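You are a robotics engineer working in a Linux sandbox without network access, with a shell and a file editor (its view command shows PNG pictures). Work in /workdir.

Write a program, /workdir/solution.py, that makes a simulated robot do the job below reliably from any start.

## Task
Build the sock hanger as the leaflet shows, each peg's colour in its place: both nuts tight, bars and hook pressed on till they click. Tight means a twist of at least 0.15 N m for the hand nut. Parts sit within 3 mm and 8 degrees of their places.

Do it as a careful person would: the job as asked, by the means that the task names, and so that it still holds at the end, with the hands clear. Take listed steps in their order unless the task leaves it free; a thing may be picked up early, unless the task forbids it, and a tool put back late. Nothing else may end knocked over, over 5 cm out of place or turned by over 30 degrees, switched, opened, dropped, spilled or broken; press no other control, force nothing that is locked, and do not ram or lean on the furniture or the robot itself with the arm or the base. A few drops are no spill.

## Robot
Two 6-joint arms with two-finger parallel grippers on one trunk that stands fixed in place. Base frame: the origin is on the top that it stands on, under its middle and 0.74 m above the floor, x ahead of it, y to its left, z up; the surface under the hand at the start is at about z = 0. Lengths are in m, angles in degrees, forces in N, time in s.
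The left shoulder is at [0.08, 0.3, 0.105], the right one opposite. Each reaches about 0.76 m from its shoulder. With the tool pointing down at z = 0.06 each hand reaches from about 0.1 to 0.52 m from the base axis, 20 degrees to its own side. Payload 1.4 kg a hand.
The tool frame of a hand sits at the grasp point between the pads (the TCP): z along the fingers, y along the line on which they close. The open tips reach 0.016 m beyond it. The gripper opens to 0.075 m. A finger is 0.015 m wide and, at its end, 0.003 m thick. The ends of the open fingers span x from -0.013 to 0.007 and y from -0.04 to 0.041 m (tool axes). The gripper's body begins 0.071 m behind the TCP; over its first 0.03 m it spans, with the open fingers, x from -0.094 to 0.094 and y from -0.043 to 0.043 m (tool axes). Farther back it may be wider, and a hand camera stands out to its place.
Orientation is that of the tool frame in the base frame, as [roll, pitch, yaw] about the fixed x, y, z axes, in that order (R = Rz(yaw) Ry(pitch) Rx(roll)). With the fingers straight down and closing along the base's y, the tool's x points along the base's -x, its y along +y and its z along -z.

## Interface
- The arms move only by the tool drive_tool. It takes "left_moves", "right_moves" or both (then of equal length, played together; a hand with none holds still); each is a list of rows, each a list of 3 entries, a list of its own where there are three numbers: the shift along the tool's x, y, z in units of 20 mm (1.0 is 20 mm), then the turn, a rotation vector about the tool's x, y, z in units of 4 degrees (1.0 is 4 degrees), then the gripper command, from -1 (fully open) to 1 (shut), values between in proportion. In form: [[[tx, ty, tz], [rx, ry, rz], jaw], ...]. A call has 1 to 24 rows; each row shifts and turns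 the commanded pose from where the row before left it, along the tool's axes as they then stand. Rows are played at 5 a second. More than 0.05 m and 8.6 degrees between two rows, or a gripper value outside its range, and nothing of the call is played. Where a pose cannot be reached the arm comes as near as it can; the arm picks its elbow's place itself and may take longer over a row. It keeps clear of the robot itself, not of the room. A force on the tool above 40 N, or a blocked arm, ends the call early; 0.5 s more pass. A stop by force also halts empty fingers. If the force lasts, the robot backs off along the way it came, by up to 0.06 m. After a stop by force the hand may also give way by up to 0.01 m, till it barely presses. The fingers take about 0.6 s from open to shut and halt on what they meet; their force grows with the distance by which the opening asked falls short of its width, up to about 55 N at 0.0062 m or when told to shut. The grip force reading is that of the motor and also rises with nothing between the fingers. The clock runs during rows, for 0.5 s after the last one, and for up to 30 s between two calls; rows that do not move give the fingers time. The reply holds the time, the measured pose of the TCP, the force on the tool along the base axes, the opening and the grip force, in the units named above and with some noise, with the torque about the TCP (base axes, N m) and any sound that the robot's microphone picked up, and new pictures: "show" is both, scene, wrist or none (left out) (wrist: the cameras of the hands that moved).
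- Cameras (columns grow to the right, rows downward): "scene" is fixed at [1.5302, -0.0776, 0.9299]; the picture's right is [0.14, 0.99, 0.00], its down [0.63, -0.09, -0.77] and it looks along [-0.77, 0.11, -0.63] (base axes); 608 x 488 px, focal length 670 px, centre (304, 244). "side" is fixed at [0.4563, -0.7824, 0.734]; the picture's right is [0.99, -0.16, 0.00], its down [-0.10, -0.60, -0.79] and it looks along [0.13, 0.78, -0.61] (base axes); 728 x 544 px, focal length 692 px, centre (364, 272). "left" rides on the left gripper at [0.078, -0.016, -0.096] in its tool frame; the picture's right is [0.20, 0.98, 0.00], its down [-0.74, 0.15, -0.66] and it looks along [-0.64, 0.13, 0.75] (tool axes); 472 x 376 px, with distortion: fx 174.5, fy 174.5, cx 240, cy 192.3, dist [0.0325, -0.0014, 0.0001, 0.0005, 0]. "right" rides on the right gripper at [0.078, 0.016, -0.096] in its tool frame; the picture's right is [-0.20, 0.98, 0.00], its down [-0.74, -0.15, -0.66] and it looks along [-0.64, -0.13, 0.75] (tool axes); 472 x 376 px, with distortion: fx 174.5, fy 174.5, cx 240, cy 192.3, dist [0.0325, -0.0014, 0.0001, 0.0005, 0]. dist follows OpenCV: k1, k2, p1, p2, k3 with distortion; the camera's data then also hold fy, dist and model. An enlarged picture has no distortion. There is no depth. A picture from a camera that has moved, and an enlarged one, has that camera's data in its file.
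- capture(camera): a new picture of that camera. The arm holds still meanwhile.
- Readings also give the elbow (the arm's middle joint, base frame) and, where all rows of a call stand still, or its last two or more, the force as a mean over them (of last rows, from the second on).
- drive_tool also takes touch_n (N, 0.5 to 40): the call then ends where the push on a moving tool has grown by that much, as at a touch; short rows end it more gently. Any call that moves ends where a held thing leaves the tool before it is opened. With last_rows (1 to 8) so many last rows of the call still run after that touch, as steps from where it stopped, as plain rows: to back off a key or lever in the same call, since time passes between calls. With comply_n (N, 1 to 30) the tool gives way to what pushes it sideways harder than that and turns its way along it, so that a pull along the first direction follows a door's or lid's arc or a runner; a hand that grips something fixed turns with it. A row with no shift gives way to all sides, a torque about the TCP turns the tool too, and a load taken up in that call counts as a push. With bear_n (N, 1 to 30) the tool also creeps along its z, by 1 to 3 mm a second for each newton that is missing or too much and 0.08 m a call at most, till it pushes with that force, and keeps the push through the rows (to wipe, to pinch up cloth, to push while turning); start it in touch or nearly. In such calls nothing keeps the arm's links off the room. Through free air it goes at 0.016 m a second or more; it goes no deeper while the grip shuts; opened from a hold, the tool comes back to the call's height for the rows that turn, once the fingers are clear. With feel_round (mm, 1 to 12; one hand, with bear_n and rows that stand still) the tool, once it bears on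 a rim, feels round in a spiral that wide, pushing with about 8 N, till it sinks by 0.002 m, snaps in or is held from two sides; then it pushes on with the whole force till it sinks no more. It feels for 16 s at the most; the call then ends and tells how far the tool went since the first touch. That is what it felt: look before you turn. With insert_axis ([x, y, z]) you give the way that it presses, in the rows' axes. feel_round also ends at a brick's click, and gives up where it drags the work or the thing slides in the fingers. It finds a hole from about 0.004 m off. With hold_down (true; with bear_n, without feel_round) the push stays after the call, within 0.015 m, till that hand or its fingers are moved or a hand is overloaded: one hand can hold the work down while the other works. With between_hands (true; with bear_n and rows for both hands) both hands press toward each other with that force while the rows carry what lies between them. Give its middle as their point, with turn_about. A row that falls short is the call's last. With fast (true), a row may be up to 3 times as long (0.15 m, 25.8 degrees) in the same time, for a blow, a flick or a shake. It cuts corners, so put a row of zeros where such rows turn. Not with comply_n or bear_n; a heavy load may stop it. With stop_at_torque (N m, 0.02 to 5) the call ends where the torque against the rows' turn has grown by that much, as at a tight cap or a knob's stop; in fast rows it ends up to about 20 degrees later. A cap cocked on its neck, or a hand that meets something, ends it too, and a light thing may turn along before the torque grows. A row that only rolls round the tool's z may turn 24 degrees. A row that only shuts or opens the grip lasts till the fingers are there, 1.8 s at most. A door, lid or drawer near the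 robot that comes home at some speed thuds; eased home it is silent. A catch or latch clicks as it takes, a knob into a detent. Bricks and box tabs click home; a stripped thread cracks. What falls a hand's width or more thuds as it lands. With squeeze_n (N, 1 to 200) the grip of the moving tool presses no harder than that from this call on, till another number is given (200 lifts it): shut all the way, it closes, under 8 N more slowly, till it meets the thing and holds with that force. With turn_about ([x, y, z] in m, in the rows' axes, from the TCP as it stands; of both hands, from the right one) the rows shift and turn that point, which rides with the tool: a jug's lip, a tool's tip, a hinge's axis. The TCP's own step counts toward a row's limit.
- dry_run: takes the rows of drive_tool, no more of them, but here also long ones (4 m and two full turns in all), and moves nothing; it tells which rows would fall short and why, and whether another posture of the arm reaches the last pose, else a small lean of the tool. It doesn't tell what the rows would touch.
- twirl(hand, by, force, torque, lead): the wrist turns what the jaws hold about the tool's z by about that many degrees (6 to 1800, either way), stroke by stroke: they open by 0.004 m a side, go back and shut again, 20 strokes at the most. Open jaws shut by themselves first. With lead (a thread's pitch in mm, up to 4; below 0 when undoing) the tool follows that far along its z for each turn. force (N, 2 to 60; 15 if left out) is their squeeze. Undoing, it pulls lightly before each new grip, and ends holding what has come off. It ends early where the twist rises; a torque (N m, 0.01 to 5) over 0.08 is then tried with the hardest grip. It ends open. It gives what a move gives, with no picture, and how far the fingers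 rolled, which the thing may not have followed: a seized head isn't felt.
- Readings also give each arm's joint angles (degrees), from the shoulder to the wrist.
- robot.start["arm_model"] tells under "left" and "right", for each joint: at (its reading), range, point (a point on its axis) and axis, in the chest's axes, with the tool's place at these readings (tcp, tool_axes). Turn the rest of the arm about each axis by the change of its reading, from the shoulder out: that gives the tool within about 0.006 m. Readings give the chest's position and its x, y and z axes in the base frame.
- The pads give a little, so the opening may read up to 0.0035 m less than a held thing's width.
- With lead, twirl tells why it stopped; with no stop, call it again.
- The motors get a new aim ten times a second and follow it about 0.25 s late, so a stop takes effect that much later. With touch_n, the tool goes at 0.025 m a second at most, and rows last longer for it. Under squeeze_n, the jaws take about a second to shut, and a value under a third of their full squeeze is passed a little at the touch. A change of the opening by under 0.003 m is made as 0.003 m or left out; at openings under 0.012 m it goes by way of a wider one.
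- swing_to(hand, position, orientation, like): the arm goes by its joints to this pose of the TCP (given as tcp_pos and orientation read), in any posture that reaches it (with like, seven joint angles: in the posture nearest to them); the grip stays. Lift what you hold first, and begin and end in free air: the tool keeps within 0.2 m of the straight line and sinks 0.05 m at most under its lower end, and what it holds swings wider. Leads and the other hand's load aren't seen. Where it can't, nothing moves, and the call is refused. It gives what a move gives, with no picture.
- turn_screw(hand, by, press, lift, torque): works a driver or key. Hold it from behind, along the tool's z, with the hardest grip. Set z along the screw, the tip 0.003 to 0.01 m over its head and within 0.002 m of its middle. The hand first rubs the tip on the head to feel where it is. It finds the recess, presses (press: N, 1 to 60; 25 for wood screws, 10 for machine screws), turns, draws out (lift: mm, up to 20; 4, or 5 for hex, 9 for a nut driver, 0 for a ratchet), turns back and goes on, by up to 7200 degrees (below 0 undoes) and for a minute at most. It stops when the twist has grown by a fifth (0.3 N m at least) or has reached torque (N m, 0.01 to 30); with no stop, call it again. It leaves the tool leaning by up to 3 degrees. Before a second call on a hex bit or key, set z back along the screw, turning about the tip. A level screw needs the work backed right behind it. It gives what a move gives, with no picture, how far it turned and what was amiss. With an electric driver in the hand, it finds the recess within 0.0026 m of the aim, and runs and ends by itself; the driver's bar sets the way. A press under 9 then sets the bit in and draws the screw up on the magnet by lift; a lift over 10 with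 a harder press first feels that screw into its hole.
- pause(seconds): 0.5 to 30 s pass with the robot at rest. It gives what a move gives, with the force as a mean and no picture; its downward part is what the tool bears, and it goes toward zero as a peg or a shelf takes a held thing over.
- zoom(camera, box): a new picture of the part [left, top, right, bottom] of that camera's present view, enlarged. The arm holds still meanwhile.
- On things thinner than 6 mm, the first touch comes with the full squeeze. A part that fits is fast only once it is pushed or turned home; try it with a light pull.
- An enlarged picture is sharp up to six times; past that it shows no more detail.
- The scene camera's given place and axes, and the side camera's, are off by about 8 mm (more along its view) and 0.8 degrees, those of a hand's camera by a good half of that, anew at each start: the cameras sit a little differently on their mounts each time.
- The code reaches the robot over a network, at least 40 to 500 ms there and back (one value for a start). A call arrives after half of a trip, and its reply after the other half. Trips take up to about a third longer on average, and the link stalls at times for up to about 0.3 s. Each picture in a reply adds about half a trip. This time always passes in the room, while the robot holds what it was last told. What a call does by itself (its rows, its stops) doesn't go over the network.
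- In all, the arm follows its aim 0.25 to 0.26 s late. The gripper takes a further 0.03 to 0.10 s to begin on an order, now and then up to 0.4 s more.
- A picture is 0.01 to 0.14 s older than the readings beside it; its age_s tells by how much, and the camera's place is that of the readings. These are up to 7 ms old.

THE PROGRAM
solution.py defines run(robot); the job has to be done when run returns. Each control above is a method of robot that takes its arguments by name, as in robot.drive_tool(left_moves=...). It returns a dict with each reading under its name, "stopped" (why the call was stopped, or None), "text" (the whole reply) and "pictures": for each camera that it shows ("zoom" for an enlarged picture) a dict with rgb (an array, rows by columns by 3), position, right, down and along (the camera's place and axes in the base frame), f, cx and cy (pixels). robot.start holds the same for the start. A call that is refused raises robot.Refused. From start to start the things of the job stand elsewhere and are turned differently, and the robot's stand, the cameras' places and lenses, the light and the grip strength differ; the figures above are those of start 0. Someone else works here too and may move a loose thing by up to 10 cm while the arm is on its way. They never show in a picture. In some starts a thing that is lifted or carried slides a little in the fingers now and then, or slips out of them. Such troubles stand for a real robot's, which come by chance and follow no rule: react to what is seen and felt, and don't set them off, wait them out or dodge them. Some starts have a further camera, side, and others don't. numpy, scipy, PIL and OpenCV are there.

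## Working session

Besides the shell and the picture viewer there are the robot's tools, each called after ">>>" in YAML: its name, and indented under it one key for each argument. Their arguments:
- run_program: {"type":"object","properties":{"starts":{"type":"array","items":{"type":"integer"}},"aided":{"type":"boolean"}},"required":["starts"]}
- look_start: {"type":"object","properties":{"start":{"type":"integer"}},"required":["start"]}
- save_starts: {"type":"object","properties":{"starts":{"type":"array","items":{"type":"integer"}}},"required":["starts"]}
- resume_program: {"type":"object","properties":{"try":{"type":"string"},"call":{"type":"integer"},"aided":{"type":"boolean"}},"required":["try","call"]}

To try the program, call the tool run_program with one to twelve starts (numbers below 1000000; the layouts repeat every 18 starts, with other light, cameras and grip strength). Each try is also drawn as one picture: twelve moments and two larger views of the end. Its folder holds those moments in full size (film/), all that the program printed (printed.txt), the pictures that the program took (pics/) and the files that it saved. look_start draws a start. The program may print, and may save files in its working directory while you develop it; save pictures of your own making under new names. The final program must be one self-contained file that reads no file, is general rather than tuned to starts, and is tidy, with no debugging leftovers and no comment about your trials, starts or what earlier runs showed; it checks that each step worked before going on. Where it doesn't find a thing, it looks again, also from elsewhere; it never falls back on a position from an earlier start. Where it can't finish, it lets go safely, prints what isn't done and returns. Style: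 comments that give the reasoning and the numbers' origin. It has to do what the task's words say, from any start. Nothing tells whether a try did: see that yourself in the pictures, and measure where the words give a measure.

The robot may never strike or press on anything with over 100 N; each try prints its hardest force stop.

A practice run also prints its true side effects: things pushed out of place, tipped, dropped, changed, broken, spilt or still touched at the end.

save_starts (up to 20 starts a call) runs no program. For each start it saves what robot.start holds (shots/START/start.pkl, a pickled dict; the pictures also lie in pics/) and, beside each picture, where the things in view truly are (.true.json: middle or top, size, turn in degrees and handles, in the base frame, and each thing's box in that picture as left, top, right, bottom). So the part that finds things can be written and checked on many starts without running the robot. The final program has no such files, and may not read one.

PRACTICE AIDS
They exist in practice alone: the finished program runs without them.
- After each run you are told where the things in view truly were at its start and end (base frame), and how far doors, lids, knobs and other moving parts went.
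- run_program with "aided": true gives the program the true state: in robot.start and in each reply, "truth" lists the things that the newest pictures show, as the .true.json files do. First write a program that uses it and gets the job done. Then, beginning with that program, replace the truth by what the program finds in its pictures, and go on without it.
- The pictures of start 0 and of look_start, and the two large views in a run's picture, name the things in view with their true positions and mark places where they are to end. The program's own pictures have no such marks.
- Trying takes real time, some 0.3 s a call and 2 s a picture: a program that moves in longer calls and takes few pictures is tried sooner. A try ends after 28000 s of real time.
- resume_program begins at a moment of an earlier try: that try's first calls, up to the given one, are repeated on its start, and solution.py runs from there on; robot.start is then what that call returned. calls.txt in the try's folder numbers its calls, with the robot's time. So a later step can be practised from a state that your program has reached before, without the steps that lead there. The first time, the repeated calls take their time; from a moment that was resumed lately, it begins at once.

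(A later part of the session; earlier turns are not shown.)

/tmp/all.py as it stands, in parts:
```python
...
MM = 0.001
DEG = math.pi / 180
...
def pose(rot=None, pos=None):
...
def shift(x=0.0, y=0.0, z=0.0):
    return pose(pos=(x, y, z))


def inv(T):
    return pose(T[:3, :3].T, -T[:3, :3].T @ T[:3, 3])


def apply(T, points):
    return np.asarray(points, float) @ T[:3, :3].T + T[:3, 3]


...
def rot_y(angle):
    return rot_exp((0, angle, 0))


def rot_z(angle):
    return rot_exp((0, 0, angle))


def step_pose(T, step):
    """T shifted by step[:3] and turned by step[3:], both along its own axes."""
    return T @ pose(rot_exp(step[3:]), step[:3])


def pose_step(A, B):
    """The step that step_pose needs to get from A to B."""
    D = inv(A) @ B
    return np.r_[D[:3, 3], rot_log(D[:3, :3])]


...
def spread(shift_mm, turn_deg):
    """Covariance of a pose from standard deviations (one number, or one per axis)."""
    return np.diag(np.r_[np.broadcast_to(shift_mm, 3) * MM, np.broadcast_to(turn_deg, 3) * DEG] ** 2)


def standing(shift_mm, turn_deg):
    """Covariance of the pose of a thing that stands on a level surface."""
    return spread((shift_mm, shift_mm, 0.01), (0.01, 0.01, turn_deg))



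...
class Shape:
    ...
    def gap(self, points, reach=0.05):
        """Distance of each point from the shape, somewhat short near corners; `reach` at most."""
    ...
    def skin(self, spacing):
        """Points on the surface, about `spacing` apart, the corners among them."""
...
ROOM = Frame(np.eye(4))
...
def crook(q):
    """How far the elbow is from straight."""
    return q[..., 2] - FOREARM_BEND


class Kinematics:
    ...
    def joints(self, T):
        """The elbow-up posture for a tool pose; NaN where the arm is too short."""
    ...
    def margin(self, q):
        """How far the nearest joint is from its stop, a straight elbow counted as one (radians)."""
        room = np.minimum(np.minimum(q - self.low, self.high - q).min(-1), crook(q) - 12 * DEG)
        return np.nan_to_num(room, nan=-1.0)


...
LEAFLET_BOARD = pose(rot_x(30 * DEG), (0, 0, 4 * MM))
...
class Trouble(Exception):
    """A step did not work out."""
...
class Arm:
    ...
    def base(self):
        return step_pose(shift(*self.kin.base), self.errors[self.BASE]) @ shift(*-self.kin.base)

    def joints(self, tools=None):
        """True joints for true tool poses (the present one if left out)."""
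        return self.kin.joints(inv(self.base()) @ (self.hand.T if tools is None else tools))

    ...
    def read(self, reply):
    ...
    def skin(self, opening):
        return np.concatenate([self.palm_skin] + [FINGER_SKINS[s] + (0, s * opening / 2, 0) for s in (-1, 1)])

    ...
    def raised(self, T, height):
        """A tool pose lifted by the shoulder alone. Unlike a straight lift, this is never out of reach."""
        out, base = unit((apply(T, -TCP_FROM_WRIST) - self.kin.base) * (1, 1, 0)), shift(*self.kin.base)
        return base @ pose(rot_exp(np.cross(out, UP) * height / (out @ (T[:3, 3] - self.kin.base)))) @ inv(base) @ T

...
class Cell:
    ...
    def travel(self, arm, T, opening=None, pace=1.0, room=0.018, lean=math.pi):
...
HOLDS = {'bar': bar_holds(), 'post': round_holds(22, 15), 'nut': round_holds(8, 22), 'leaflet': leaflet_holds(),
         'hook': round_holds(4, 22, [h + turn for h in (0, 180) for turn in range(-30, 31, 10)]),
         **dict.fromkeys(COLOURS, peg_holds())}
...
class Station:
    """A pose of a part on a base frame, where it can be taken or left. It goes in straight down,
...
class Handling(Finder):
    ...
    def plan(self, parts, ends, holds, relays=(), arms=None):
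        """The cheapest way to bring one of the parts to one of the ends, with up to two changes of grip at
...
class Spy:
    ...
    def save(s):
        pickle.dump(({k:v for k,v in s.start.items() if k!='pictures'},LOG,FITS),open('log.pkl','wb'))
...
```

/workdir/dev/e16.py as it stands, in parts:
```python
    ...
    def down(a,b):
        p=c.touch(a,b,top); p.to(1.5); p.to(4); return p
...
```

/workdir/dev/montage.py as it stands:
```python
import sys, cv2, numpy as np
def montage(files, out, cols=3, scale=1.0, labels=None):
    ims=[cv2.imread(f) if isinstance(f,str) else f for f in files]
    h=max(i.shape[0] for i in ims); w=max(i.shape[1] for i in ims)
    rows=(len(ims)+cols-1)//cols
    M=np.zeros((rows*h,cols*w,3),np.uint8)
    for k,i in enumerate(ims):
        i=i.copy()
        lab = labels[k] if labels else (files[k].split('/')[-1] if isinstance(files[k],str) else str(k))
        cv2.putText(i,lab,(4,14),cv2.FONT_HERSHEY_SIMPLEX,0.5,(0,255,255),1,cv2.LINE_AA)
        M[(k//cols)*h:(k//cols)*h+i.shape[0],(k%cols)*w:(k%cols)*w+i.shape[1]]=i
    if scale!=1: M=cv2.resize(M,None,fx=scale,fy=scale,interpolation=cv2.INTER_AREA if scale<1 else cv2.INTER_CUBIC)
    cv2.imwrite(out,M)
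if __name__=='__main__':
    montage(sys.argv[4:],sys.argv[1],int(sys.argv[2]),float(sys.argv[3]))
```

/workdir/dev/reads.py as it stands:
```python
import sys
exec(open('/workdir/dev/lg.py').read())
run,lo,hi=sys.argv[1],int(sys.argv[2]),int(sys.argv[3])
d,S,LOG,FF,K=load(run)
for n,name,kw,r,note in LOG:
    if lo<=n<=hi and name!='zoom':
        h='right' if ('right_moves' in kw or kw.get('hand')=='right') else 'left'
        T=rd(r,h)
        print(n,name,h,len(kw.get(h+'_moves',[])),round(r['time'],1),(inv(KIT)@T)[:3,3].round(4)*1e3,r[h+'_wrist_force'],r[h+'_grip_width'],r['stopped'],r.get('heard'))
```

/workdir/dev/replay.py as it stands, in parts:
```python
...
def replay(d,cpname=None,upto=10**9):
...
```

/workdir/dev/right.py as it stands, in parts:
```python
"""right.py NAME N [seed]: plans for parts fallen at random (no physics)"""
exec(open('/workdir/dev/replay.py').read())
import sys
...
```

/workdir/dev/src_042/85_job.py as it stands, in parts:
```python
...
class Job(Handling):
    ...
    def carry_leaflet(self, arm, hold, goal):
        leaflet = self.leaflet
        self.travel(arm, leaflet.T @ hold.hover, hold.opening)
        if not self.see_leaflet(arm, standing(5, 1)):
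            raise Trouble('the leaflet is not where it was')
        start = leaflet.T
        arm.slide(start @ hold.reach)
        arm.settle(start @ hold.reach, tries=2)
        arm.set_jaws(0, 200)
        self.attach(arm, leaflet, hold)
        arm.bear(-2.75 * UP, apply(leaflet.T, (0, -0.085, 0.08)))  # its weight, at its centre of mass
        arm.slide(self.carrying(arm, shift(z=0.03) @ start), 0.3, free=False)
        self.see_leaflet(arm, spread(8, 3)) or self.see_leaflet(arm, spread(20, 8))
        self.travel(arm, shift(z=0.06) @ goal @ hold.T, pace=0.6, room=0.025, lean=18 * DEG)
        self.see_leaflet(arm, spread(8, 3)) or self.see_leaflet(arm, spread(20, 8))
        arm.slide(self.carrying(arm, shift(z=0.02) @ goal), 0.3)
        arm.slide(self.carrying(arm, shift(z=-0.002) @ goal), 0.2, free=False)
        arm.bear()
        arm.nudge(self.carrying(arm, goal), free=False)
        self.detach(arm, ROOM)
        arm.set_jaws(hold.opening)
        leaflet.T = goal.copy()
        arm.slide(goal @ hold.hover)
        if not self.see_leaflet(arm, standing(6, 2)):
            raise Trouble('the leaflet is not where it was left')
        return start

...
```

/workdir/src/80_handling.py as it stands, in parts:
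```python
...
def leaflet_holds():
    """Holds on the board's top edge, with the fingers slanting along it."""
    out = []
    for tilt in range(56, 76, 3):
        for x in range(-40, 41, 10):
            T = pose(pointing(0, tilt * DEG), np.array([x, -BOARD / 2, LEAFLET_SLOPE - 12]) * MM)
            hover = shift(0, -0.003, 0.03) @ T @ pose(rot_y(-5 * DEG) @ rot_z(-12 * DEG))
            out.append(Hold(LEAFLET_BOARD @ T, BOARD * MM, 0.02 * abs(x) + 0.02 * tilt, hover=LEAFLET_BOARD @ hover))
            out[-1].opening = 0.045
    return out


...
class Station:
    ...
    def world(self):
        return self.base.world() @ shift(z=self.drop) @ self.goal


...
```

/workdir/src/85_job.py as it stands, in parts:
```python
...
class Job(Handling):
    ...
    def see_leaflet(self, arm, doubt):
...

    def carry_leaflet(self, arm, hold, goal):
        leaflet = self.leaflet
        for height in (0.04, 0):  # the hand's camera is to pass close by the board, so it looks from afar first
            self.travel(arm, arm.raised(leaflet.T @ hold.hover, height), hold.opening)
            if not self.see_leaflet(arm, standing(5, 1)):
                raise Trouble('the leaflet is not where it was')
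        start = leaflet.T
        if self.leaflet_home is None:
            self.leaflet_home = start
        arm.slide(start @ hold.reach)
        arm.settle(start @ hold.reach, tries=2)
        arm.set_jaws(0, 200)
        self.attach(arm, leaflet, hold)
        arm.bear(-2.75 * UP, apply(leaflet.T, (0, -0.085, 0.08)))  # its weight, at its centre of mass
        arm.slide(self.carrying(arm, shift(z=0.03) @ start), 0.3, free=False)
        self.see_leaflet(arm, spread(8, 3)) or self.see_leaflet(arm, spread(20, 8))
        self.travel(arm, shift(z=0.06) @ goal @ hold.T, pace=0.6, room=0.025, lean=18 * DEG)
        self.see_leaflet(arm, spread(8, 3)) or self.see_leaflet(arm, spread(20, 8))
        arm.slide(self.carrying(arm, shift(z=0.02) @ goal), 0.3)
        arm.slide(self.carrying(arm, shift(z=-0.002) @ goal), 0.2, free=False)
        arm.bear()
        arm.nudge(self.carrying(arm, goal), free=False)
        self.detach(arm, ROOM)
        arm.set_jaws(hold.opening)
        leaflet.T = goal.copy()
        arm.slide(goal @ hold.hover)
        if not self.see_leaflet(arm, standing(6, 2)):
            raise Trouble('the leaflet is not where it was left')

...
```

```bash
cd /workdir; for r in 039 040 041; do for d in runs/${r}_start*; do echo $d $(grep -E "^\[[0-9]+ [0-9]+s\] (leaflet \[|TROUBLE the leaflet|plan leaflet)" $d/trace.txt | head -2 | sed 's/.*plan leaflet [0-9.]* [0-9]* \[(.left., \(\[[^]]*\]\).*/\1/; s/^.*s\] leaflet//' | tr '\n' ' ') $(grep -c "TROUBLE the leaflet" $d/trace.txt); done; done 2>/dev/null | cut -c1-150
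```

```text
runs/039_start0 0
runs/039_start1 [-111.0, -197.0, 0.0] [-110.89 -198.43 0. 0. -0.01 12.23] 1
runs/039_start10 [-74.0, -167.0, -0.0] [ -70.59 -165.56 0. 0. 0. -5.04] 0
runs/039_start12 0
runs/039_start13 [-85.0, -164.0, 0.0] [ -86.87 -167.92 0.01 0. 0. -3.41] 0
runs/039_start14 [-87.0, -178.0, 0.0] [ -89.73 -182.42 0.01 -0. 0. 6.15] 0
runs/039_start3 [-63.0, -166.0, -0.0] [ -63.67 -166.29 0. 0. 0. -3.37] 0
runs/039_start4 0
runs/039_start5 0
runs/039_start6 0
runs/039_start8 [-72.0, -174.0, -0.0] [ -77.14 -175.89 0. -0. 0. 0.94] 0
runs/039_start9 [-67.0, -164.0, -0.0] [ -65.51 -165.79 0. 0. 0. -8.95] 0
runs/040_start1 0
runs/041_start0 [-56.0, -173.0, 0.0] [ -58.02 -162.88 0. -0. -0. 0.5 ] 0
runs/041_start1 [-111.0, -197.0, 0.0] [-110.9 -198.43 0. 0. -0.01 12.23] 0
runs/041_start12 [-53.0, -176.0, -0.0] [ -55.29 -164.47 0. 0. -0. 2.13] 0
runs/041_start15 [-87.0, -171.0, -0.0] [ -37.52 -211.37 0. 0. -0. 2.21] 0
runs/041_start16 [-74.0, -183.0, 0.0] [ -77.98 -182.39 0. -0. -0.01 8.99] 0
runs/041_start17 [-62.0, -169.0, -0.0] [ -61.74 -170.19 0. 0. 0.01 -5.12] 0
runs/041_start3 [-63.0, -166.0, -0.0] [ -63.54 -166.12 0. 0. 0. -3.26] 4
runs/041_start4 [-77.0, -163.0, 0.0] [ -77.21 -165.36 0. -0. -0. -0.49] 1
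runs/041_start5 [-74.0, -165.0, 0.0] [ -72.28 -164.15 0. 0. -0. 2.32] 0
runs/041_start6 [-63.0, -174.0, -0.0] [ -62.96 -173.15 0. -0. -0. -0.14] 0
runs/041_start7 [-66.0, -164.0, -0.0] [ -68.04 -165.08 0. -0. -0. -1.92] 0
runs/041_start8 [-72.0, -174.0, -0.0] [ -77.22 -175.89 0. -0. 0. 0.94] 0
```

```bash
cd /workdir; for r in 041_start3 041_start4 041_start15; do echo == $r; grep -E -B1 "leaflet \[|TROUBLE the leaflet|plan leaflet|checkpoint (red|parked)" runs/$r/trace.txt | grep -v "^--" | grep "leaflet\|checkpoint" | cut -c1-170 | head -24; done; python3 dev/reads.py 041_start15 28 44
```

```text
== 041_start3
[31 33s] plan leaflet 1.9 10 [('left', [-63.0, -166.0, -0.0], (69, 9), 57), ('left', [-744.0, 183.0, -0.0], (69, 69), 90)]
[35 59s] fit 128 0.93/1546 left:3.1,0.5 cam:1.1,0.1 cam:2.5,0.1 leaflet:3.5,0.8(0.91/433) cpu0.3
[35 59s] leaflet [ -63.54 -166.12    0.      0.      0.     -3.26]
[41 66s] fit 129 0.83/359 leaflet:8.5,0.9(0.83/359) cpu0.1
[41 66s] leaflet [ -58.2  -160.37   35.93    1.     -0.61   -2.82]
[46 80s] fit 130 0.88/339 leaflet:10.8,2.3(0.88/339) cpu0.1
[46 80s] leaflet [-730.36  186.47   66.4    -0.76   -1.     57.36]
[54 89s] fit 131 0.90/957 left:9.3,1.0 cam:0.9,0.0 cam:3.0,0.0 leaflet:14.0,0.1(0.88/409) cpu0.2
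[54 89s] leaflet [-756.12  187.33    0.     -0.     -0.     56.15]
[54 89s] checkpoint parked
[968 1338s] checkpoint red
[968 1338s] plan leaflet 2.1 36 [('left', [-761.0, 176.0, -0.0], (71, 68), 96), ('left', [-60.0, -163.0, 0.0], (71, 7), 52)]
[980 1349s] fit 292 0.75/881 BAD[0.87, 0.79, 0.23, 0.23] x5 left:17.7,3.8 cam:0.8,0.0 cam:0.1,0.0 leaflet:6.0,9.2(0.66/463) cpu0.6
[980 1349s] leaflet [-756.12  187.33    0.     -0.     -0.     56.15]
[980 1349s] TROUBLE the leaflet is not where it was
[984 1355s] leaflet 0.55
[984 1355s] plan leaflet 2.1 36 [('left', [-761.0, 176.0, -0.0], (71, 68), 96), ('left', [-60.0, -162.0, 0.0], (71, 7), 52)]
[995 1362s] fit 317 0.51/783 BAD[0.57, 0.46, 0.0, 0.0] x5 left:0.0,0.0 cam:0.1,0.0 cam:0.1,0.0 leaflet:4.6,0.7(0.13/364) cpu0.6
[995 1362s] leaflet [-756.12  187.33    0.     -0.     -0.     56.15]
[995 1362s] TROUBLE the leaflet is not where it was
[999 1368s] leaflet 0.55
[999 1368s] plan leaflet 2.1 36 [('left', [-761.0, 176.0, -0.0], (71, 68), 96), ('left', [-60.0, -162.0, 0.0], (71, 7), 52)]
[1010 1376s] fit 342 0.47/879 BAD[0.56, 0.46, 0.2, 0.18] x5 left:7.5,4.0 cam:0.1,0.0 cam:0.1,0.0 leaflet:7.1,3.9(0.13/460) cpu0.6
[1010 1376s] leaflet [-756.12  187.33    0.     -0.     -0.     56.15]
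== 041_start4
[31 35s] plan leaflet 2.0 16 [('left', [-77.0, -163.0, 0.0], (69, 13), 54), ('left', [-738.0, 195.0, -0.0], (69, 69), 88)]
[35 61s] fit 128 0.86/1528 left:4.5,0.6 cam:3.8,0.1 cam:0.7,0.0 leaflet:0.9,0.1(0.91/429) cpu0.3
[35 61s] leaflet [ -77.21 -165.36    0.     -0.     -0.     -0.49]
[40 67s] fit 129 0.89/363 leaflet:2.6,0.3(0.89/363) cpu0.1
[40 67s] leaflet [ -73.11 -164.63   30.59    0.16   -0.65   -0.41]
[41 72s] TROUBLE the leaflet slipped from the fingers
[46 76s] leaflet 0.9484978540772532
[46 76s] plan leaflet 1.9 10 [('left', [-71.0, -157.0, -0.0], (69, 12), 55), ('left', [-738.0, 195.0, -0.0], (69, 69), 89)]
[50 81s] fit 150 0.87/1553 left:0.8,0.2 cam:2.1,0.1 cam:0.3,0.0 leaflet:0.4,0.1(0.96/430) cpu0.3
[50 81s] leaflet [ -70.92 -160.45    0.     -0.     -0.     -1.03]
[56 88s] fit 151 0.93/358 leaflet:2.3,0.4(0.93/358) cpu0.1
[56 88s] leaflet [ -67.76 -158.68   31.51    0.33   -0.46   -0.91]
[61 102s] fit 152 0.81/330 leaflet:11.5,1.9(0.81/330) cpu0.1
[61 102s] leaflet [-724.    203.29   54.5    -1.36   -1.77   55.65]
[69 111s] fit 153 0.82/1147 left:2.7,0.9 cam:1.1,0.1 cam:1.9,0.0 leaflet:4.7,0.9(0.85/429) cpu0.2
[69 111s] leaflet [-738.41  199.98    0.     -0.     -0.     56.87]
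[69 111s] checkpoint parked
[951 1408s] checkpoint red
[951 1408s] plan leaflet 2.2 36 [('left', [-736.0, 197.0, -0.0], (71, 68), 97), ('left', [-68.0, -158.0, 0.0], (71, 11), 50)]
[956 1416s] fit 330 0.88/1046 left:5.0,1.0 cam:1.2,0.0 cam:0.8,0.0 leaflet:2.2,0.1(0.87/425) cpu0.2
[956 1416s] leaflet [-737.53  197.99    0.     -0.01   -0.01   56.96]
[962 1423s] fit 331 0.86/345 leaflet:8.3,1.9(0.86/345) cpu0.1
[962 1423s] leaflet [-734.99  200.71   28.28   -0.72   -1.02   56.27]
[967 1439s] fit 332 0.92/359 leaflet:9.1,2.0(0.92/359) cpu0.1
== 041_start15
[37 72s] plan leaflet 2.0 18 [('left', [-87.0, -171.0, -0.0], (69, 14), 51), ('left', [-736.0, 202.0, 0.0], (69, 69), 88)]
[41 83s] fit 186 0.92/1584 left:0.5,0.3 cam:0.8,0.0 cam:2.6,0.1 leaflet:4.6,1.1(0.86/445) cpu0.3
[41 83s] leaflet [ -37.52 -211.37    0.      0.     -0.      2.21]
[48 90s] fit 187 0.94/367 leaflet:8.0,1.0(0.94/367) cpu0.1
[48 90s] leaflet [ -33.71 -206.21   36.77    0.7    -0.61    2.63]
[53 105s] fit 188 0.88/278 leaflet:18.0,2.7(0.88/278) cpu0.1
[53 105s] leaflet [-690.3   152.24   50.1    -1.48   -1.27   56.27]
[61 114s] fit 189 0.90/790 left:5.0,0.7 cam:0.5,0.0 cam:2.5,0.0 leaflet:3.6,0.0(0.87/349) cpu0.2
[61 114s] leaflet [-690.95  156.54    0.     -0.     -0.     56.  ]
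[61 114s] checkpoint parked
[961 1433s] checkpoint red
[961 1433s] plan leaflet 2.2 34 [('left', [-739.0, 202.0, -0.0], (71, 67), 97), ('left', [-85.0, -168.0, 0.0], (71, 13), 48)]
[966 1441s] fit 386 0.92/676 left:2.9,0.5 cam:0.7,0.0 cam:1.6,0.0 leaflet:0.9,0.0(0.85/344) cpu0.2
[966 1441s] leaflet [-690.44  155.77    0.     -0.01   -0.01   56.05]
[972 1448s] fit 387 0.91/282 leaflet:6.9,1.1(0.91/282) cpu0.1
[972 1448s] leaflet [-686.4   157.9    31.33   -0.17   -0.82   55.84]
[977 1463s] fit 388 0.88/375 leaflet:7.4,1.4(0.88/375) cpu0.1
[977 1463s] leaflet [ -41.31 -214.92   67.25   -0.1    -0.56    2.33]
[985 1473s] fit 389 0.93/1946 left:2.1,0.4 cam:0.9,0.0 cam:1.6,0.0 leaflet:2.8,0.0(0.91/435) cpu0.5
[985 1473s] leaflet [ -38.46 -218.66    0.      0.     -0.01    1.15]
28 pause left 0 34.6 [-312.6  -43.2  174.7] [1.0, -0.5, 1.7] 0.0302 None None
31 drive_tool left 9 39.0 [-88.2  84.4 206. ] [-4.5, 0.3, -2.0] 0.0302 None None
34 drive_tool left 11 72.3 [-381.8   31.4  164.3] [1.7, -1.0, 1.5] 0.0302 None None
38 drive_tool left 24 82.7 [ -83.7 -335.9  288.5] [0.6, -0.9, 0.4] 0.0451 None None
42 drive_tool left 6 85.7 [ -80.8 -313.2  267.6] [-1.5, 6.0, -3.9] 0.0451 None None
43 swing_to left 0 86.6 [ -80.9 -316.4  262.4] [0.1, -2.7, 2.8] 0.0451 None None
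44 swing_to left 0 87.5 [ -82.5 -317.1  263.7] [1.1, 5.4, -3.6] 0.0451 None None
```

```bash
cd /workdir; cat > /tmp/l1.py <<'E'
exec(open('/workdir/dev/replay.py').read())
for s in (2,1):
    c=replay(f'043_start{s}','read'); a=c.arms[0]; L=c.leaflet
    ends=[Station(ROOM,pose(rot_z(turn*DEG),apply(a.base(),(x,y,0))*(1,1,0))@shift(y=.085),.045) for turn,x,y in ((11,.152,.568),)]
    w=c.plan([L],ends,HOLDS['leaflet'],arms=[a]); h=w[3]; B=L.T@LEAFLET_BOARD; Tb=inv(LEAFLET_BOARD)@h.T
    def g(T): return L.shape.gap(apply(inv(L.T)@T,a.palm_skin)).min()*1e3,L.shape.gap(apply(inv(L.T)@T,a.skin(.045)[len(a.palm_skin):])).min()*1e3
    for dy,dz,ry,rz in ((-3,30,-5,-12),(-3,45,-5,-20),(0,45,-8,-20),(0,50,-8,-22),(0,55,-10,-25),(5,55,-10,-25),(0,60,-12,-25),(0,55,-5,-25)):
        T=B@shift(0,dy*MM,dz*MM)@Tb@pose(rot_y(ry*DEG)@rot_z(rz*DEG)); q=a.joints(T); st=pose_step(T,L.T@h.T)
        print(s,(dy,dz,ry,rz),'margin %.0f crook %.0f'%(a.kin.margin(q)/DEG,crook(q)/DEG),np.array([g(step_pose(T,k*st)) for k in np.linspace(0,1,6)]).T.round().tolist())
E
python3 /tmp/l1.py
```

```text
2 (-3, 30, -5, -12) margin 34 crook 58 [[20.0, 16.0, 11.0, 10.0, 8.0, 3.0], [16.0, 17.0, 18.0, 19.0, 20.0, 21.0]]
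2 (-3, 45, -5, -20) margin 34 crook 53 [[26.0, 22.0, 18.0, 13.0, 9.0, 3.0], [16.0, 16.0, 17.0, 19.0, 20.0, 21.0]]
2 (0, 45, -8, -20) margin 35 crook 60 [[23.0, 20.0, 16.0, 11.0, 8.0, 3.0], [18.0, 18.0, 19.0, 20.0, 20.0, 21.0]]
2 (0, 50, -8, -22) margin 35 crook 59 [[24.0, 21.0, 17.0, 13.0, 8.0, 3.0], [20.0, 18.0, 19.0, 20.0, 20.0, 21.0]]
2 (0, 55, -10, -25) margin 36 crook 61 [[27.0, 22.0, 19.0, 14.0, 8.0, 3.0], [24.0, 17.0, 19.0, 19.0, 20.0, 21.0]]
2 (5, 55, -10, -25) margin 36 crook 62 [[24.0, 18.0, 16.0, 12.0, 7.0, 3.0], [24.0, 21.0, 19.0, 18.0, 19.0, 21.0]]
2 (0, 60, -12, -25) margin 36 crook 63 [[28.0, 22.0, 18.0, 14.0, 8.0, 3.0], [30.0, 20.0, 19.0, 19.0, 20.0, 21.0]]
2 (0, 55, -5, -25) margin 34 crook 50 [[29.0, 24.0, 19.0, 15.0, 8.0, 3.0], [23.0, 18.0, 19.0, 20.0, 20.0, 21.0]]
1 (-3, 30, -5, -12) margin 28 crook 41 [[20.0, 18.0, 14.0, 10.0, 7.0, 3.0], [16.0, 17.0, 18.0, 19.0, 20.0, 21.0]]
1 (-3, 45, -5, -20) margin 22 crook 34 [[30.0, 22.0, 18.0, 14.0, 9.0, 3.0], [16.0, 16.0, 17.0, 19.0, 20.0, 21.0]]
1 (0, 45, -8, -20) margin 28 crook 45 [[24.0, 19.0, 16.0, 13.0, 8.0, 3.0], [18.0, 18.0, 19.0, 20.0, 20.0, 21.0]]
1 (0, 50, -8, -22) margin 28 crook 43 [[30.0, 21.0, 17.0, 14.0, 8.0, 3.0], [20.0, 18.0, 19.0, 20.0, 20.0, 21.0]]
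1 (0, 55, -10, -25) margin 29 crook 47 [[33.0, 23.0, 18.0, 15.0, 9.0, 3.0], [24.0, 17.0, 19.0, 19.0, 20.0, 21.0]]
1 (5, 55, -10, -25) margin 29 crook 48 [[29.0, 23.0, 15.0, 13.0, 8.0, 3.0], [24.0, 21.0, 19.0, 18.0, 19.0, 21.0]]
1 (0, 60, -12, -25) margin 29 crook 50 [[34.0, 24.0, 18.0, 15.0, 9.0, 3.0], [29.0, 20.0, 19.0, 19.0, 20.0, 21.0]]
1 (0, 55, -5, -25) margin 17 crook 29 [[34.0, 28.0, 20.0, 15.0, 9.0, 3.0], [23.0, 18.0, 19.0, 20.0, 20.0, 21.0]]
```

```bash
cd /workdir; cp -r src dev/src_043
python3 - <<'E'
import sys; sys.path.insert(0,'/workdir/dev'); from ed import Ed
e=Ed('src/80_handling.py')
e.rep('''    """Holds on the board's top edge, with the fingers slanting along it."""''','''    """Holds on the board's top edge, with the fingers slanting along it. The hand's camera then hangs only
    3 mm behind the board, so the hand comes rolled away from it and straightens as it goes down."""''')
e.rep("hover = shift(0, -0.003, 0.03) @ T @ pose(rot_y(-5 * DEG) @ rot_z(-12 * DEG))","hover = shift(z=0.055) @ T @ pose(rot_y(-10 * DEG) @ rot_z(-25 * DEG))")
e.save()
e=Ed('src/85_job.py')
e.rep('''        for height in (0.04, 0):  # the hand's camera is to pass close by the board, so it looks from afar first
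            self.travel(arm, arm.raised(leaflet.T @ hold.hover, height), hold.opening)
            if not self.see_leaflet(arm, standing(5, 1)):
                raise Trouble('the leaflet is not where it was')
''','''        self.travel(arm, leaflet.T @ hold.hover, hold.opening)
        if not self.see_leaflet(arm, standing(5, 1)):
            raise Trouble('the leaflet is not where it was')
''')
e.rep('''        self.see_leaflet(arm, spread(8, 3)) or self.see_leaflet(arm, spread(20, 8))
        self.travel(arm, shift(z=0.06) @ goal @ hold.T, pace=0.6, room=0.025, lean=18 * DEG)
        self.see_leaflet(arm, spread(8, 3)) or self.see_leaflet(arm, spread(20, 8))
''','''        self.check_leaflet_held(arm)
        self.travel(arm, shift(z=0.06) @ goal @ hold.T, pace=0.6, room=0.025, lean=18 * DEG)
        self.check_leaflet_held(arm)
''')
e.rep('''    def carry_leaflet(self''','''    def check_leaflet_held(self, arm):
        """The board is too thin for the jaws' reading to tell, and it may sag in them."""
        if not any(self.see_leaflet(arm, doubt) for doubt in (spread(8, 3), spread(20, 8))) or self.leaflet.world()[2, 3] < 0.008:
            raise Trouble('the leaflet is not seen in the hand')

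    def carry_leaflet(self''')
e.save()
E
grep -h "leaflet \[" runs/04[13]_start*/trace.txt | awk '{gsub(/\[|\]/," "); if($6>3||$6<-3) print $6}' | sort -n | awk '{a[NR]=$1} END{print NR, a[1],a[2],a[3],a[4],a[5],a[6],a[7],a[8],a[9],a[10],a[11],a[12],a[13],a[14]}'
tv(){ awk -v a="$2" -v b="$3" '{n=substr($1,2)+0} n>=a&&n<=b' runs/$1/trace.txt | grep -v "  read\|  push\|\] cpu\| locate \|  turn" | awk '{k=$1; if($3=="fit"){if($0~/BAD/&&n[k]++<1)print} else print}' | cut -c1-${4:-190}; }; declare -f tv > dev/tv.sh; tv 043_start0 30 330 | head -70
```

```text
80 -22.53 -21.1 -19.52 -10.79 -7.27 -6.58 22.03 23.81 26.14 26.44 26.65 26.71 27.72 27.88
[30 32s] fit 57 0.81/189 BAD[0.0, 1.0, 0.0, 1.0, 0.5, 0.26] bar:2.6,0.6(0.81/189) cpu0.1
[30 32s] checkpoint ready
[31 32s] colours ('blue', 'yellow', 'red') [0.89 2.22 0.96] [7.19 6.66 0.96]
[31 32s] checkpoint read
[31 32s] plan leaflet 2.2 24 [('left', [-56.0, -173.0, 0.0], (69, 14), 46), ('left', [-742.0, 188.0, -0.0], (69, 69), 88)]
[35 58s] leaflet [ -58.44 -162.81    0.     -0.     -0.      0.63]
[39 60s] leaflet [ -58.3  -162.55    0.01   -0.     -0.      0.55]
[45 67s] leaflet [ -59.92 -161.09   31.24    0.81   -0.45    1.13]
[45 67s] route cpu 2.2
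[50 82s] leaflet [-778.45  185.79   65.87    1.03   -0.53   58.76]
[58 90s] leaflet [-751.32  187.1     0.     -0.     -0.     53.37]
[58 90s] TROUBLE the leaflet is not where it was left
[62 94s] fit 173 0.50/124 BAD[0.4, 0.6] leaflet:78.3,8.2(0.50/124) cpu0.0
[62 94s] leaflet 0.9219858156028369
[62 94s] plan leaflet 2.5 12 [('left', [-740.0, 196.0, -0.0], (61, 64), 90), ('left', [-742.0, 188.0, -0.0], (61, 75), 88)]
[66 99s] fit 213 0.81/918 BAD[0.92, 0.94, 0.14] left:11.9,1.1 cam:0.7,0.0 cam:1.6,0.0 leaflet:1.2,0.1(0.85/371) cpu0.3
[70 102s] fit 214 0.81/916 BAD[0.92, 0.93, 0.14] x5 left:14.5,1.7 cam:0.7,0.0 cam:1.6,0.0 leaflet:1.3,0.1(0.86/369) cpu1.1
[72 102s] tray [-0.02 -0.07 -0.    0.    0.    0.02]
[72 102s] fit 216 0.81/916 BAD[0.92, 0.93, 0.16] x5 left:15.4,1.5 cam:0.7,0.0 cam:1.5,0.0 leaflet:1.4,0.1(0.87/369) cpu1.0
[73 102s] leaflet [-748.89  189.79    0.     -0.     -0.     45.19]
[77 108s] leaflet [-748.81  189.47    0.     -0.     -0.01   45.27]
[82 114s] leaflet [-738.62  187.61   26.14   -0.76   -0.48   43.18]
[85 116s] leaflet [-752.48  163.11   47.     -3.01    2.41   53.76]
[93 125s] leaflet [-756.1   184.93   -0.      0.     -0.     56.24]
[93 125s] checkpoint parked
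[93 125s] plan nut 0.9 172 [('left', [-30.0, 100.0, 8.0], (38, 17), 61), ('left', [-0.0, -100.0, 8.0], (38, 1), 66)]
[104 139s]   grip [-0.75  0.23 -1.47]
[115 150s] nut [ 0.02 -2.39 -0.    0.   -0.   -0.33] spine [0. 0. 0. 0. 0. 0.]
[115 150s] checkpoint staged
[122 164s] plan bar 2.0 20 [('right', [224.0, -0.0, 20.0], (50, 91), 54), ('right', [-135.0, -0.0, 91.0], (50, 91), 85)]
[128 169s]   grip [0.77 0.86 0.72]
[137 179s]   over [-1.04 -0.64  6.05] aside [0. 0.] roll 0.6 crook 87
[140 180s]   peck 7 seen [ 0.09 -0.11 -4.08] [ 0.22  0.28 -0.15] base [-0.03  0.12 -0.21 -0.14  0.07 -0.05]
[143 181s]   peck 10 seen [ 0.08  0.09 -8.46] [ 0.06  0.15 -0.11] base [-0.03  0.07 -0.17 -0.07  0.08 -0.02]
[143 181s]   down [ 0.04  0.22  0.77 -0.12  0.05 -0.08] [1.1 0.2 1.6]
[147 184s] bar [-0.39  0.61  0.87 -1.    1.4  -0.23] spine [0.63 0.05 0.3  1.02 0.07 0.01]
[147 184s] plan bar 2.3 20 [('right', [265.0, -0.0, 20.0], (56, 91), 49), ('right', [-79.0, -0.0, 91.0], (57, 91), 95)]
[154 192s]   grip [-0.81 -0.26 -0.47]
[163 201s]   over [-0.99  0.44  7.85] aside [0. 0.] roll 0.9 crook 96
[166 203s]   peck 7 seen [-0.27  0.88 -6.48] [0.21 0.19 0.06] base [-0.24 -0.03 -0.05  0.07  0.02 -0.04]
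[166 203s]   down [0.23 0.44 3.36 0.14 0.01 0.08] [-1.  -0.9  0.6]
[170 206s] bar [-0.24  0.26  1.09 -0.99  0.95 -0.09] spine [0.54 0.39 0.   0.96 0.11 0.04]
[170 206s] plan bar 3.4 38 [('right', [306.0, -0.0, 20.0], (50, 91), 40), ('right', [81.0, 0.0, 91.0], (51, 91), 88)]
[176 213s]   grip [ 0.4   1.06 -1.13]
[180 218s] DROP bar 92 [227.  20. 137.]
[180 218s] TROUBLE the bar was let fall
[184 221s] tray [-0.21  0.15  0.    0.   -0.01  0.  ]
[186 221s] strays []
[188 221s] fit 261 0.05/56 BAD[0.05, 0.0] bar:0.2,0.1(0.05/56) cpu0.0
[191 230s] fit 319 0.05/56 BAD[0.05, 0.0, 0.0] bar:0.2,0.1(0.05/56) cpu0.0
[193 230s] fit 377 0.52/644 BAD[0.66, 0.57, 0.71, 0.43, 0.51] bar:0.8,7.8(0.52/644) cpu0.1
[193 230s] roll [14.06 -0.4  17.79 -6.07]
[193 230s] plan bar 82.2 26 [('right', [283.0, 17.0, 26.0], (54, 112), 42), ('right', [94.0, -243.0, 15.0], (54, 21), 132)]
[199 246s]   grip [0.53 0.58 1.46]
[210 260s] bar [ 6.26  0.6  -1.87  0.02 -0.02 -1.98] spine [ 0.71  0.23  0.21  0.71 -0.   -0.05]
[212 260s] tray [-0.27 -0.58 -0.01  0.    0.03 -0.02]
[214 260s] strays []
[222 270s] roll [18.95 -7.95 15.31 -2.4 ]
[222 270s] plan bar 16.1 548 [('right', [93.0, -245.0, 9.0], (10, 179), 37), ('right', [81.0, -0.0, 91.0], (90, 10), 116)]
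[236 292s]   grip [-0.97 -0.62 -2.41]
[239 296s] route cpu 5.4
[246 310s]   over [-1.41 -0.14  0.79] aside [0. 0.] roll 0.9 crook 115
[250 313s]   peck 10 seen [ 0.4  -0.34 -7.36] [-0.5   0.8  -0.38] base [-0.13  0.16 -0.89  1.12  0.    0.09]
[250 313s]   down [ 1.02  0.01  1.13  0.32 -0.06 -0.24] [-4.  -2.1  1.1]
[254 315s] bar [-0.   -0.59  2.5  -8.64  2.48  0.13] spine [ 0.69  0.34  0.53 -0.22  0.02  0.01]
[256 315s] tray [-0.33  0.17 -0.   -0.    0.01 -0.02]
[258 315s] fit 428 0.54/56 BAD[0.81, 0.28] nut:0.7,0.8(0.54/56) cpu0.0
[258 315s] strays []
[267 330s] fit 434 0.34/418 BAD[0.34, 0.33] left:6.6,1.2 cpu0.1
[272 336s] fit 435 0.33/417 BAD[0.32, 0.34] x5 left:7.8,1.3 cpu0.3
```

```bash
cd /workdir; . dev/tv.sh; tv 043_start0 272 480 | head -60; grep -n "^def \|^class " src/10_math.py src/30_vision.py
```

```text
[272 336s] fit 435 0.33/417 BAD[0.32, 0.34] x5 left:7.8,1.3 cpu0.3
[274 336s] fit 436 0.31/1976 BAD[0.33, 0.3] tray:6.9,2.3(0.43/940) cpu0.3
[274 336s] tray [ 6.48 -2.23  0.   -0.    0.    2.34]
[274 336s] tray [51.64 -0.46  0.   -0.   -0.    2.37]
[276 336s] fit 496 0.22/648 BAD[0.75, 0.59, 0.27, 0.0, 0.02] bar:3.8,3.5(0.22/648) cpu0.1
[276 336s] roll [ 0.31 -0.47  0.5  -1.21]
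[276 336s] plan bar 32.2 12 [('right', [39.0, 0.0, 117.0], (45, 89), 59), ('right', [140.0, -100.0, 71.0], (50, 62), 98)]
[280 356s] fit 500 0.52/878 BAD[0.57, 0.49] right:1.6,0.3 cam:2.3,0.1 bar:5.2,5.2(0.07/134) cpu0.2
[283 359s] fit 501 0.52/887 BAD[0.61, 0.48] x5 right:1.8,0.3 cam:2.1,0.1 bar:1.8,7.3(0.12/163) cpu0.9
[285 359s] tray [-0.21  0.02  0.    0.   -0.01 -0.01]
[285 359s] fit 503 0.52/882 BAD[0.6, 0.48] x5 right:1.8,0.3 cam:2.2,0.1 bar:3.6,6.6(0.09/148) cpu0.8
[286 359s] fit 504 0.58/1251 BAD[0.64, 0.5, 0.64] x5 right:2.9,0.8 cam:2.0,0.1 bar:5.3,9.9(0.09/136) cpu1.4
[286 359s] TROUBLE the bar is not where it was
[290 365s] tray [-0.02  0.02  0.    0.   -0.01 -0.  ]
[292 365s] strays []
[297 369s] plan bar 26.2 2 [('right', [347.0, -0.0, 20.0], (59, 93), 22), ('right', [136.0, 1.0, 93.0], (53, 93), 66)]
[297 369s] plan bar 26.2 2 [('right', [347.0, -0.0, 20.0], (59, 93), 22), ('right', [136.0, 1.0, 93.0], (53, 93), 66)]
[310 383s]   grip [-1.89 -1.34 -5.66]
[319 391s]   over [1.47 1.75 3.88] aside [0. 0.] roll -1.1 crook 77
[324 394s]   peck 12 seen [ 0.55  2.74 -0.05] [-0.64 -1.06  1.72] base [-0.32 -0.   -4.95  0.27  0.3  -0.19]
[328 395s]   over [-3.18  0.7   0.09] aside [-0.33 -1.65] roll -1.0 crook 80
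[333 398s]   peck 10 seen [ 0.14 -0.22 -8.92] [-0.29 -0.33 -0.03] base [-0.26  0.1   0.2   0.23  0.12 -0.14]
[333 398s]   down [-0.01 -1.62  0.25 -0.01 -0.03 -0.17] [-3.1  0.2  1.1]
[337 401s] bar [0.61 0.33 1.27 0.69 0.41 0.2 ] spine [ 0.28  0.86  1.9  -0.5   0.61 -0.5 ]
[337 401s] checkpoint loose
[337 401s] press right bar (48, 90) 6.0 27.46928712974993 35
[337 401s] TROUBLE the left arm can't get at the bar to press it
[339 401s] tray [ 0.18  0.13  0.    0.   -0.    0.  ]
[341 401s] strays []
[348 405s] tray [-0.16  0.08  0.    0.   -0.   -0.02]
[350 405s] strays []
[356 414s] press right bar (48, -90) 19.6 27.624887911806134 34
[356 414s] TROUBLE the left arm can't get at the bar to press it
[358 414s] tray [ 0.02 -0.03  0.    0.   -0.01  0.02]
[360 414s] strays []
[368 423s] tray [ 0.09  0.1   0.    0.    0.   -0.01]
[370 423s] strays []
[376 432s] press right bar (48, -90) 33.4 27.65125333048201 34
[376 432s] TROUBLE the left arm can't get at the bar to press it
[378 432s] tray [-0.02 -0.06  0.    0.   -0.01  0.01]
[380 432s] strays []
[388 440s] tray [ 0.13  0.06  0.    0.    0.   -0.  ]
[390 440s] strays []
[396 449s] press right bar (48, -90) 47.3 27.642910044380933 34
[396 449s] TROUBLE the left arm can't get at the bar to press it
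[398 449s] tray [-0.02 -0.08  0.    0.   -0.01  0.  ]
[400 449s] strays []
[408 458s] tray [0.15 0.04 0.   0.   0.   0.  ]
[410 458s] strays []
[416 467s] GAVE UP bars no click was heard
[416 467s] plan post 2.8 158 [('left', [-335.0, 55.0, 8.0], (56, -47), 100), ('left', [-0.0, -0.0, 89.0], (56, 43), 37)]
[422 475s]   grip [0.09 0.54 0.87]
[434 490s]   over [0.22 0.31 6.23] aside [0. 0.] roll -0.9 crook 36
[438 492s]   peck 11 seen [ 3.64 -1.58 -0.6 ] [-1.05  0.28 -0.53] base [ 0.06 -0.17 -2.8  -0.18  0.05  0.04]
[443 495s]   over [-1.82 -1.74  5.13] aside [-1.8   0.95] roll -1.2 crook 36
[447 497s]   peck 7 seen [ -0.18   0.01 -14.36] [-1.5   1.4  -0.15] base [-0.7   0.15 -1.06  0.36  0.01 -0.03]
[448 499s]   down [ 0.27  0.57  0.21 -0.02  0.2  -0.02] [ 2.5 -3.1  2. ]
[452 501s] post [ 0.69  0.86 -0.49  1.08  0.25  0.17] spine [ 0.37 -0.24  0.08 -0.97 -0.32 -0.27]
[452 501s] checkpoint post
[452 501s] plan nut 2.7 324 [('right', [1.0, -102.0, 8.0], (50, 53), 108), ('right', [38.0, -0.0, 105.0], (49, 93), 56)]
src/10_math.py:17:def pose(rot=None, pos=None):
src/10_math.py:26:def shift(x=0.0, y=0.0, z=0.0):
src/10_math.py:30:def inv(T):
src/10_math.py:34:def apply(T, points):
src/10_math.py:38:def rot_exp(vector):
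src/10_math.py:42:def rot_log(rot):
src/10_math.py:46:def rot_x(angle):
src/10_math.py:50:def rot_y(angle):
src/10_math.py:54:def rot_z(angle):
src/10_math.py:58:def step_pose(T, step):
src/10_math.py:63:def pose_step(A, B):
src/10_math.py:69:def blend(A, B, part):
src/10_math.py:73:def yaw_of(T):
src/10_math.py:77:def lean_of(T):
src/10_math.py:81:def wrap(angle, period=2 * math.pi):
src/10_math.py:85:def unit(vectors):
src/10_math.py:89:def best_of(entries):
src/10_math.py:93:def spread(shift_mm, turn_deg):
src/10_math.py:98:def standing(shift_mm, turn_deg):
src/30_vision.py:4:class Frame:
src/30_vision.py:20:def colour_features(rgb):
src/30_vision.py:31:def camera_pose(picture):
src/30_vision.py:36:class View:
src/30_vision.py:70:def first_hits(bodies, origin, rays, own=None, skip=None):
src/30_vision.py:84:class Outline:
src/30_vision.py:178:def edge_score(strength):
src/30_vision.py:182:def edge_peaks(strength, pitch, most=4):
src/30_vision.py:192:class Fit:
```

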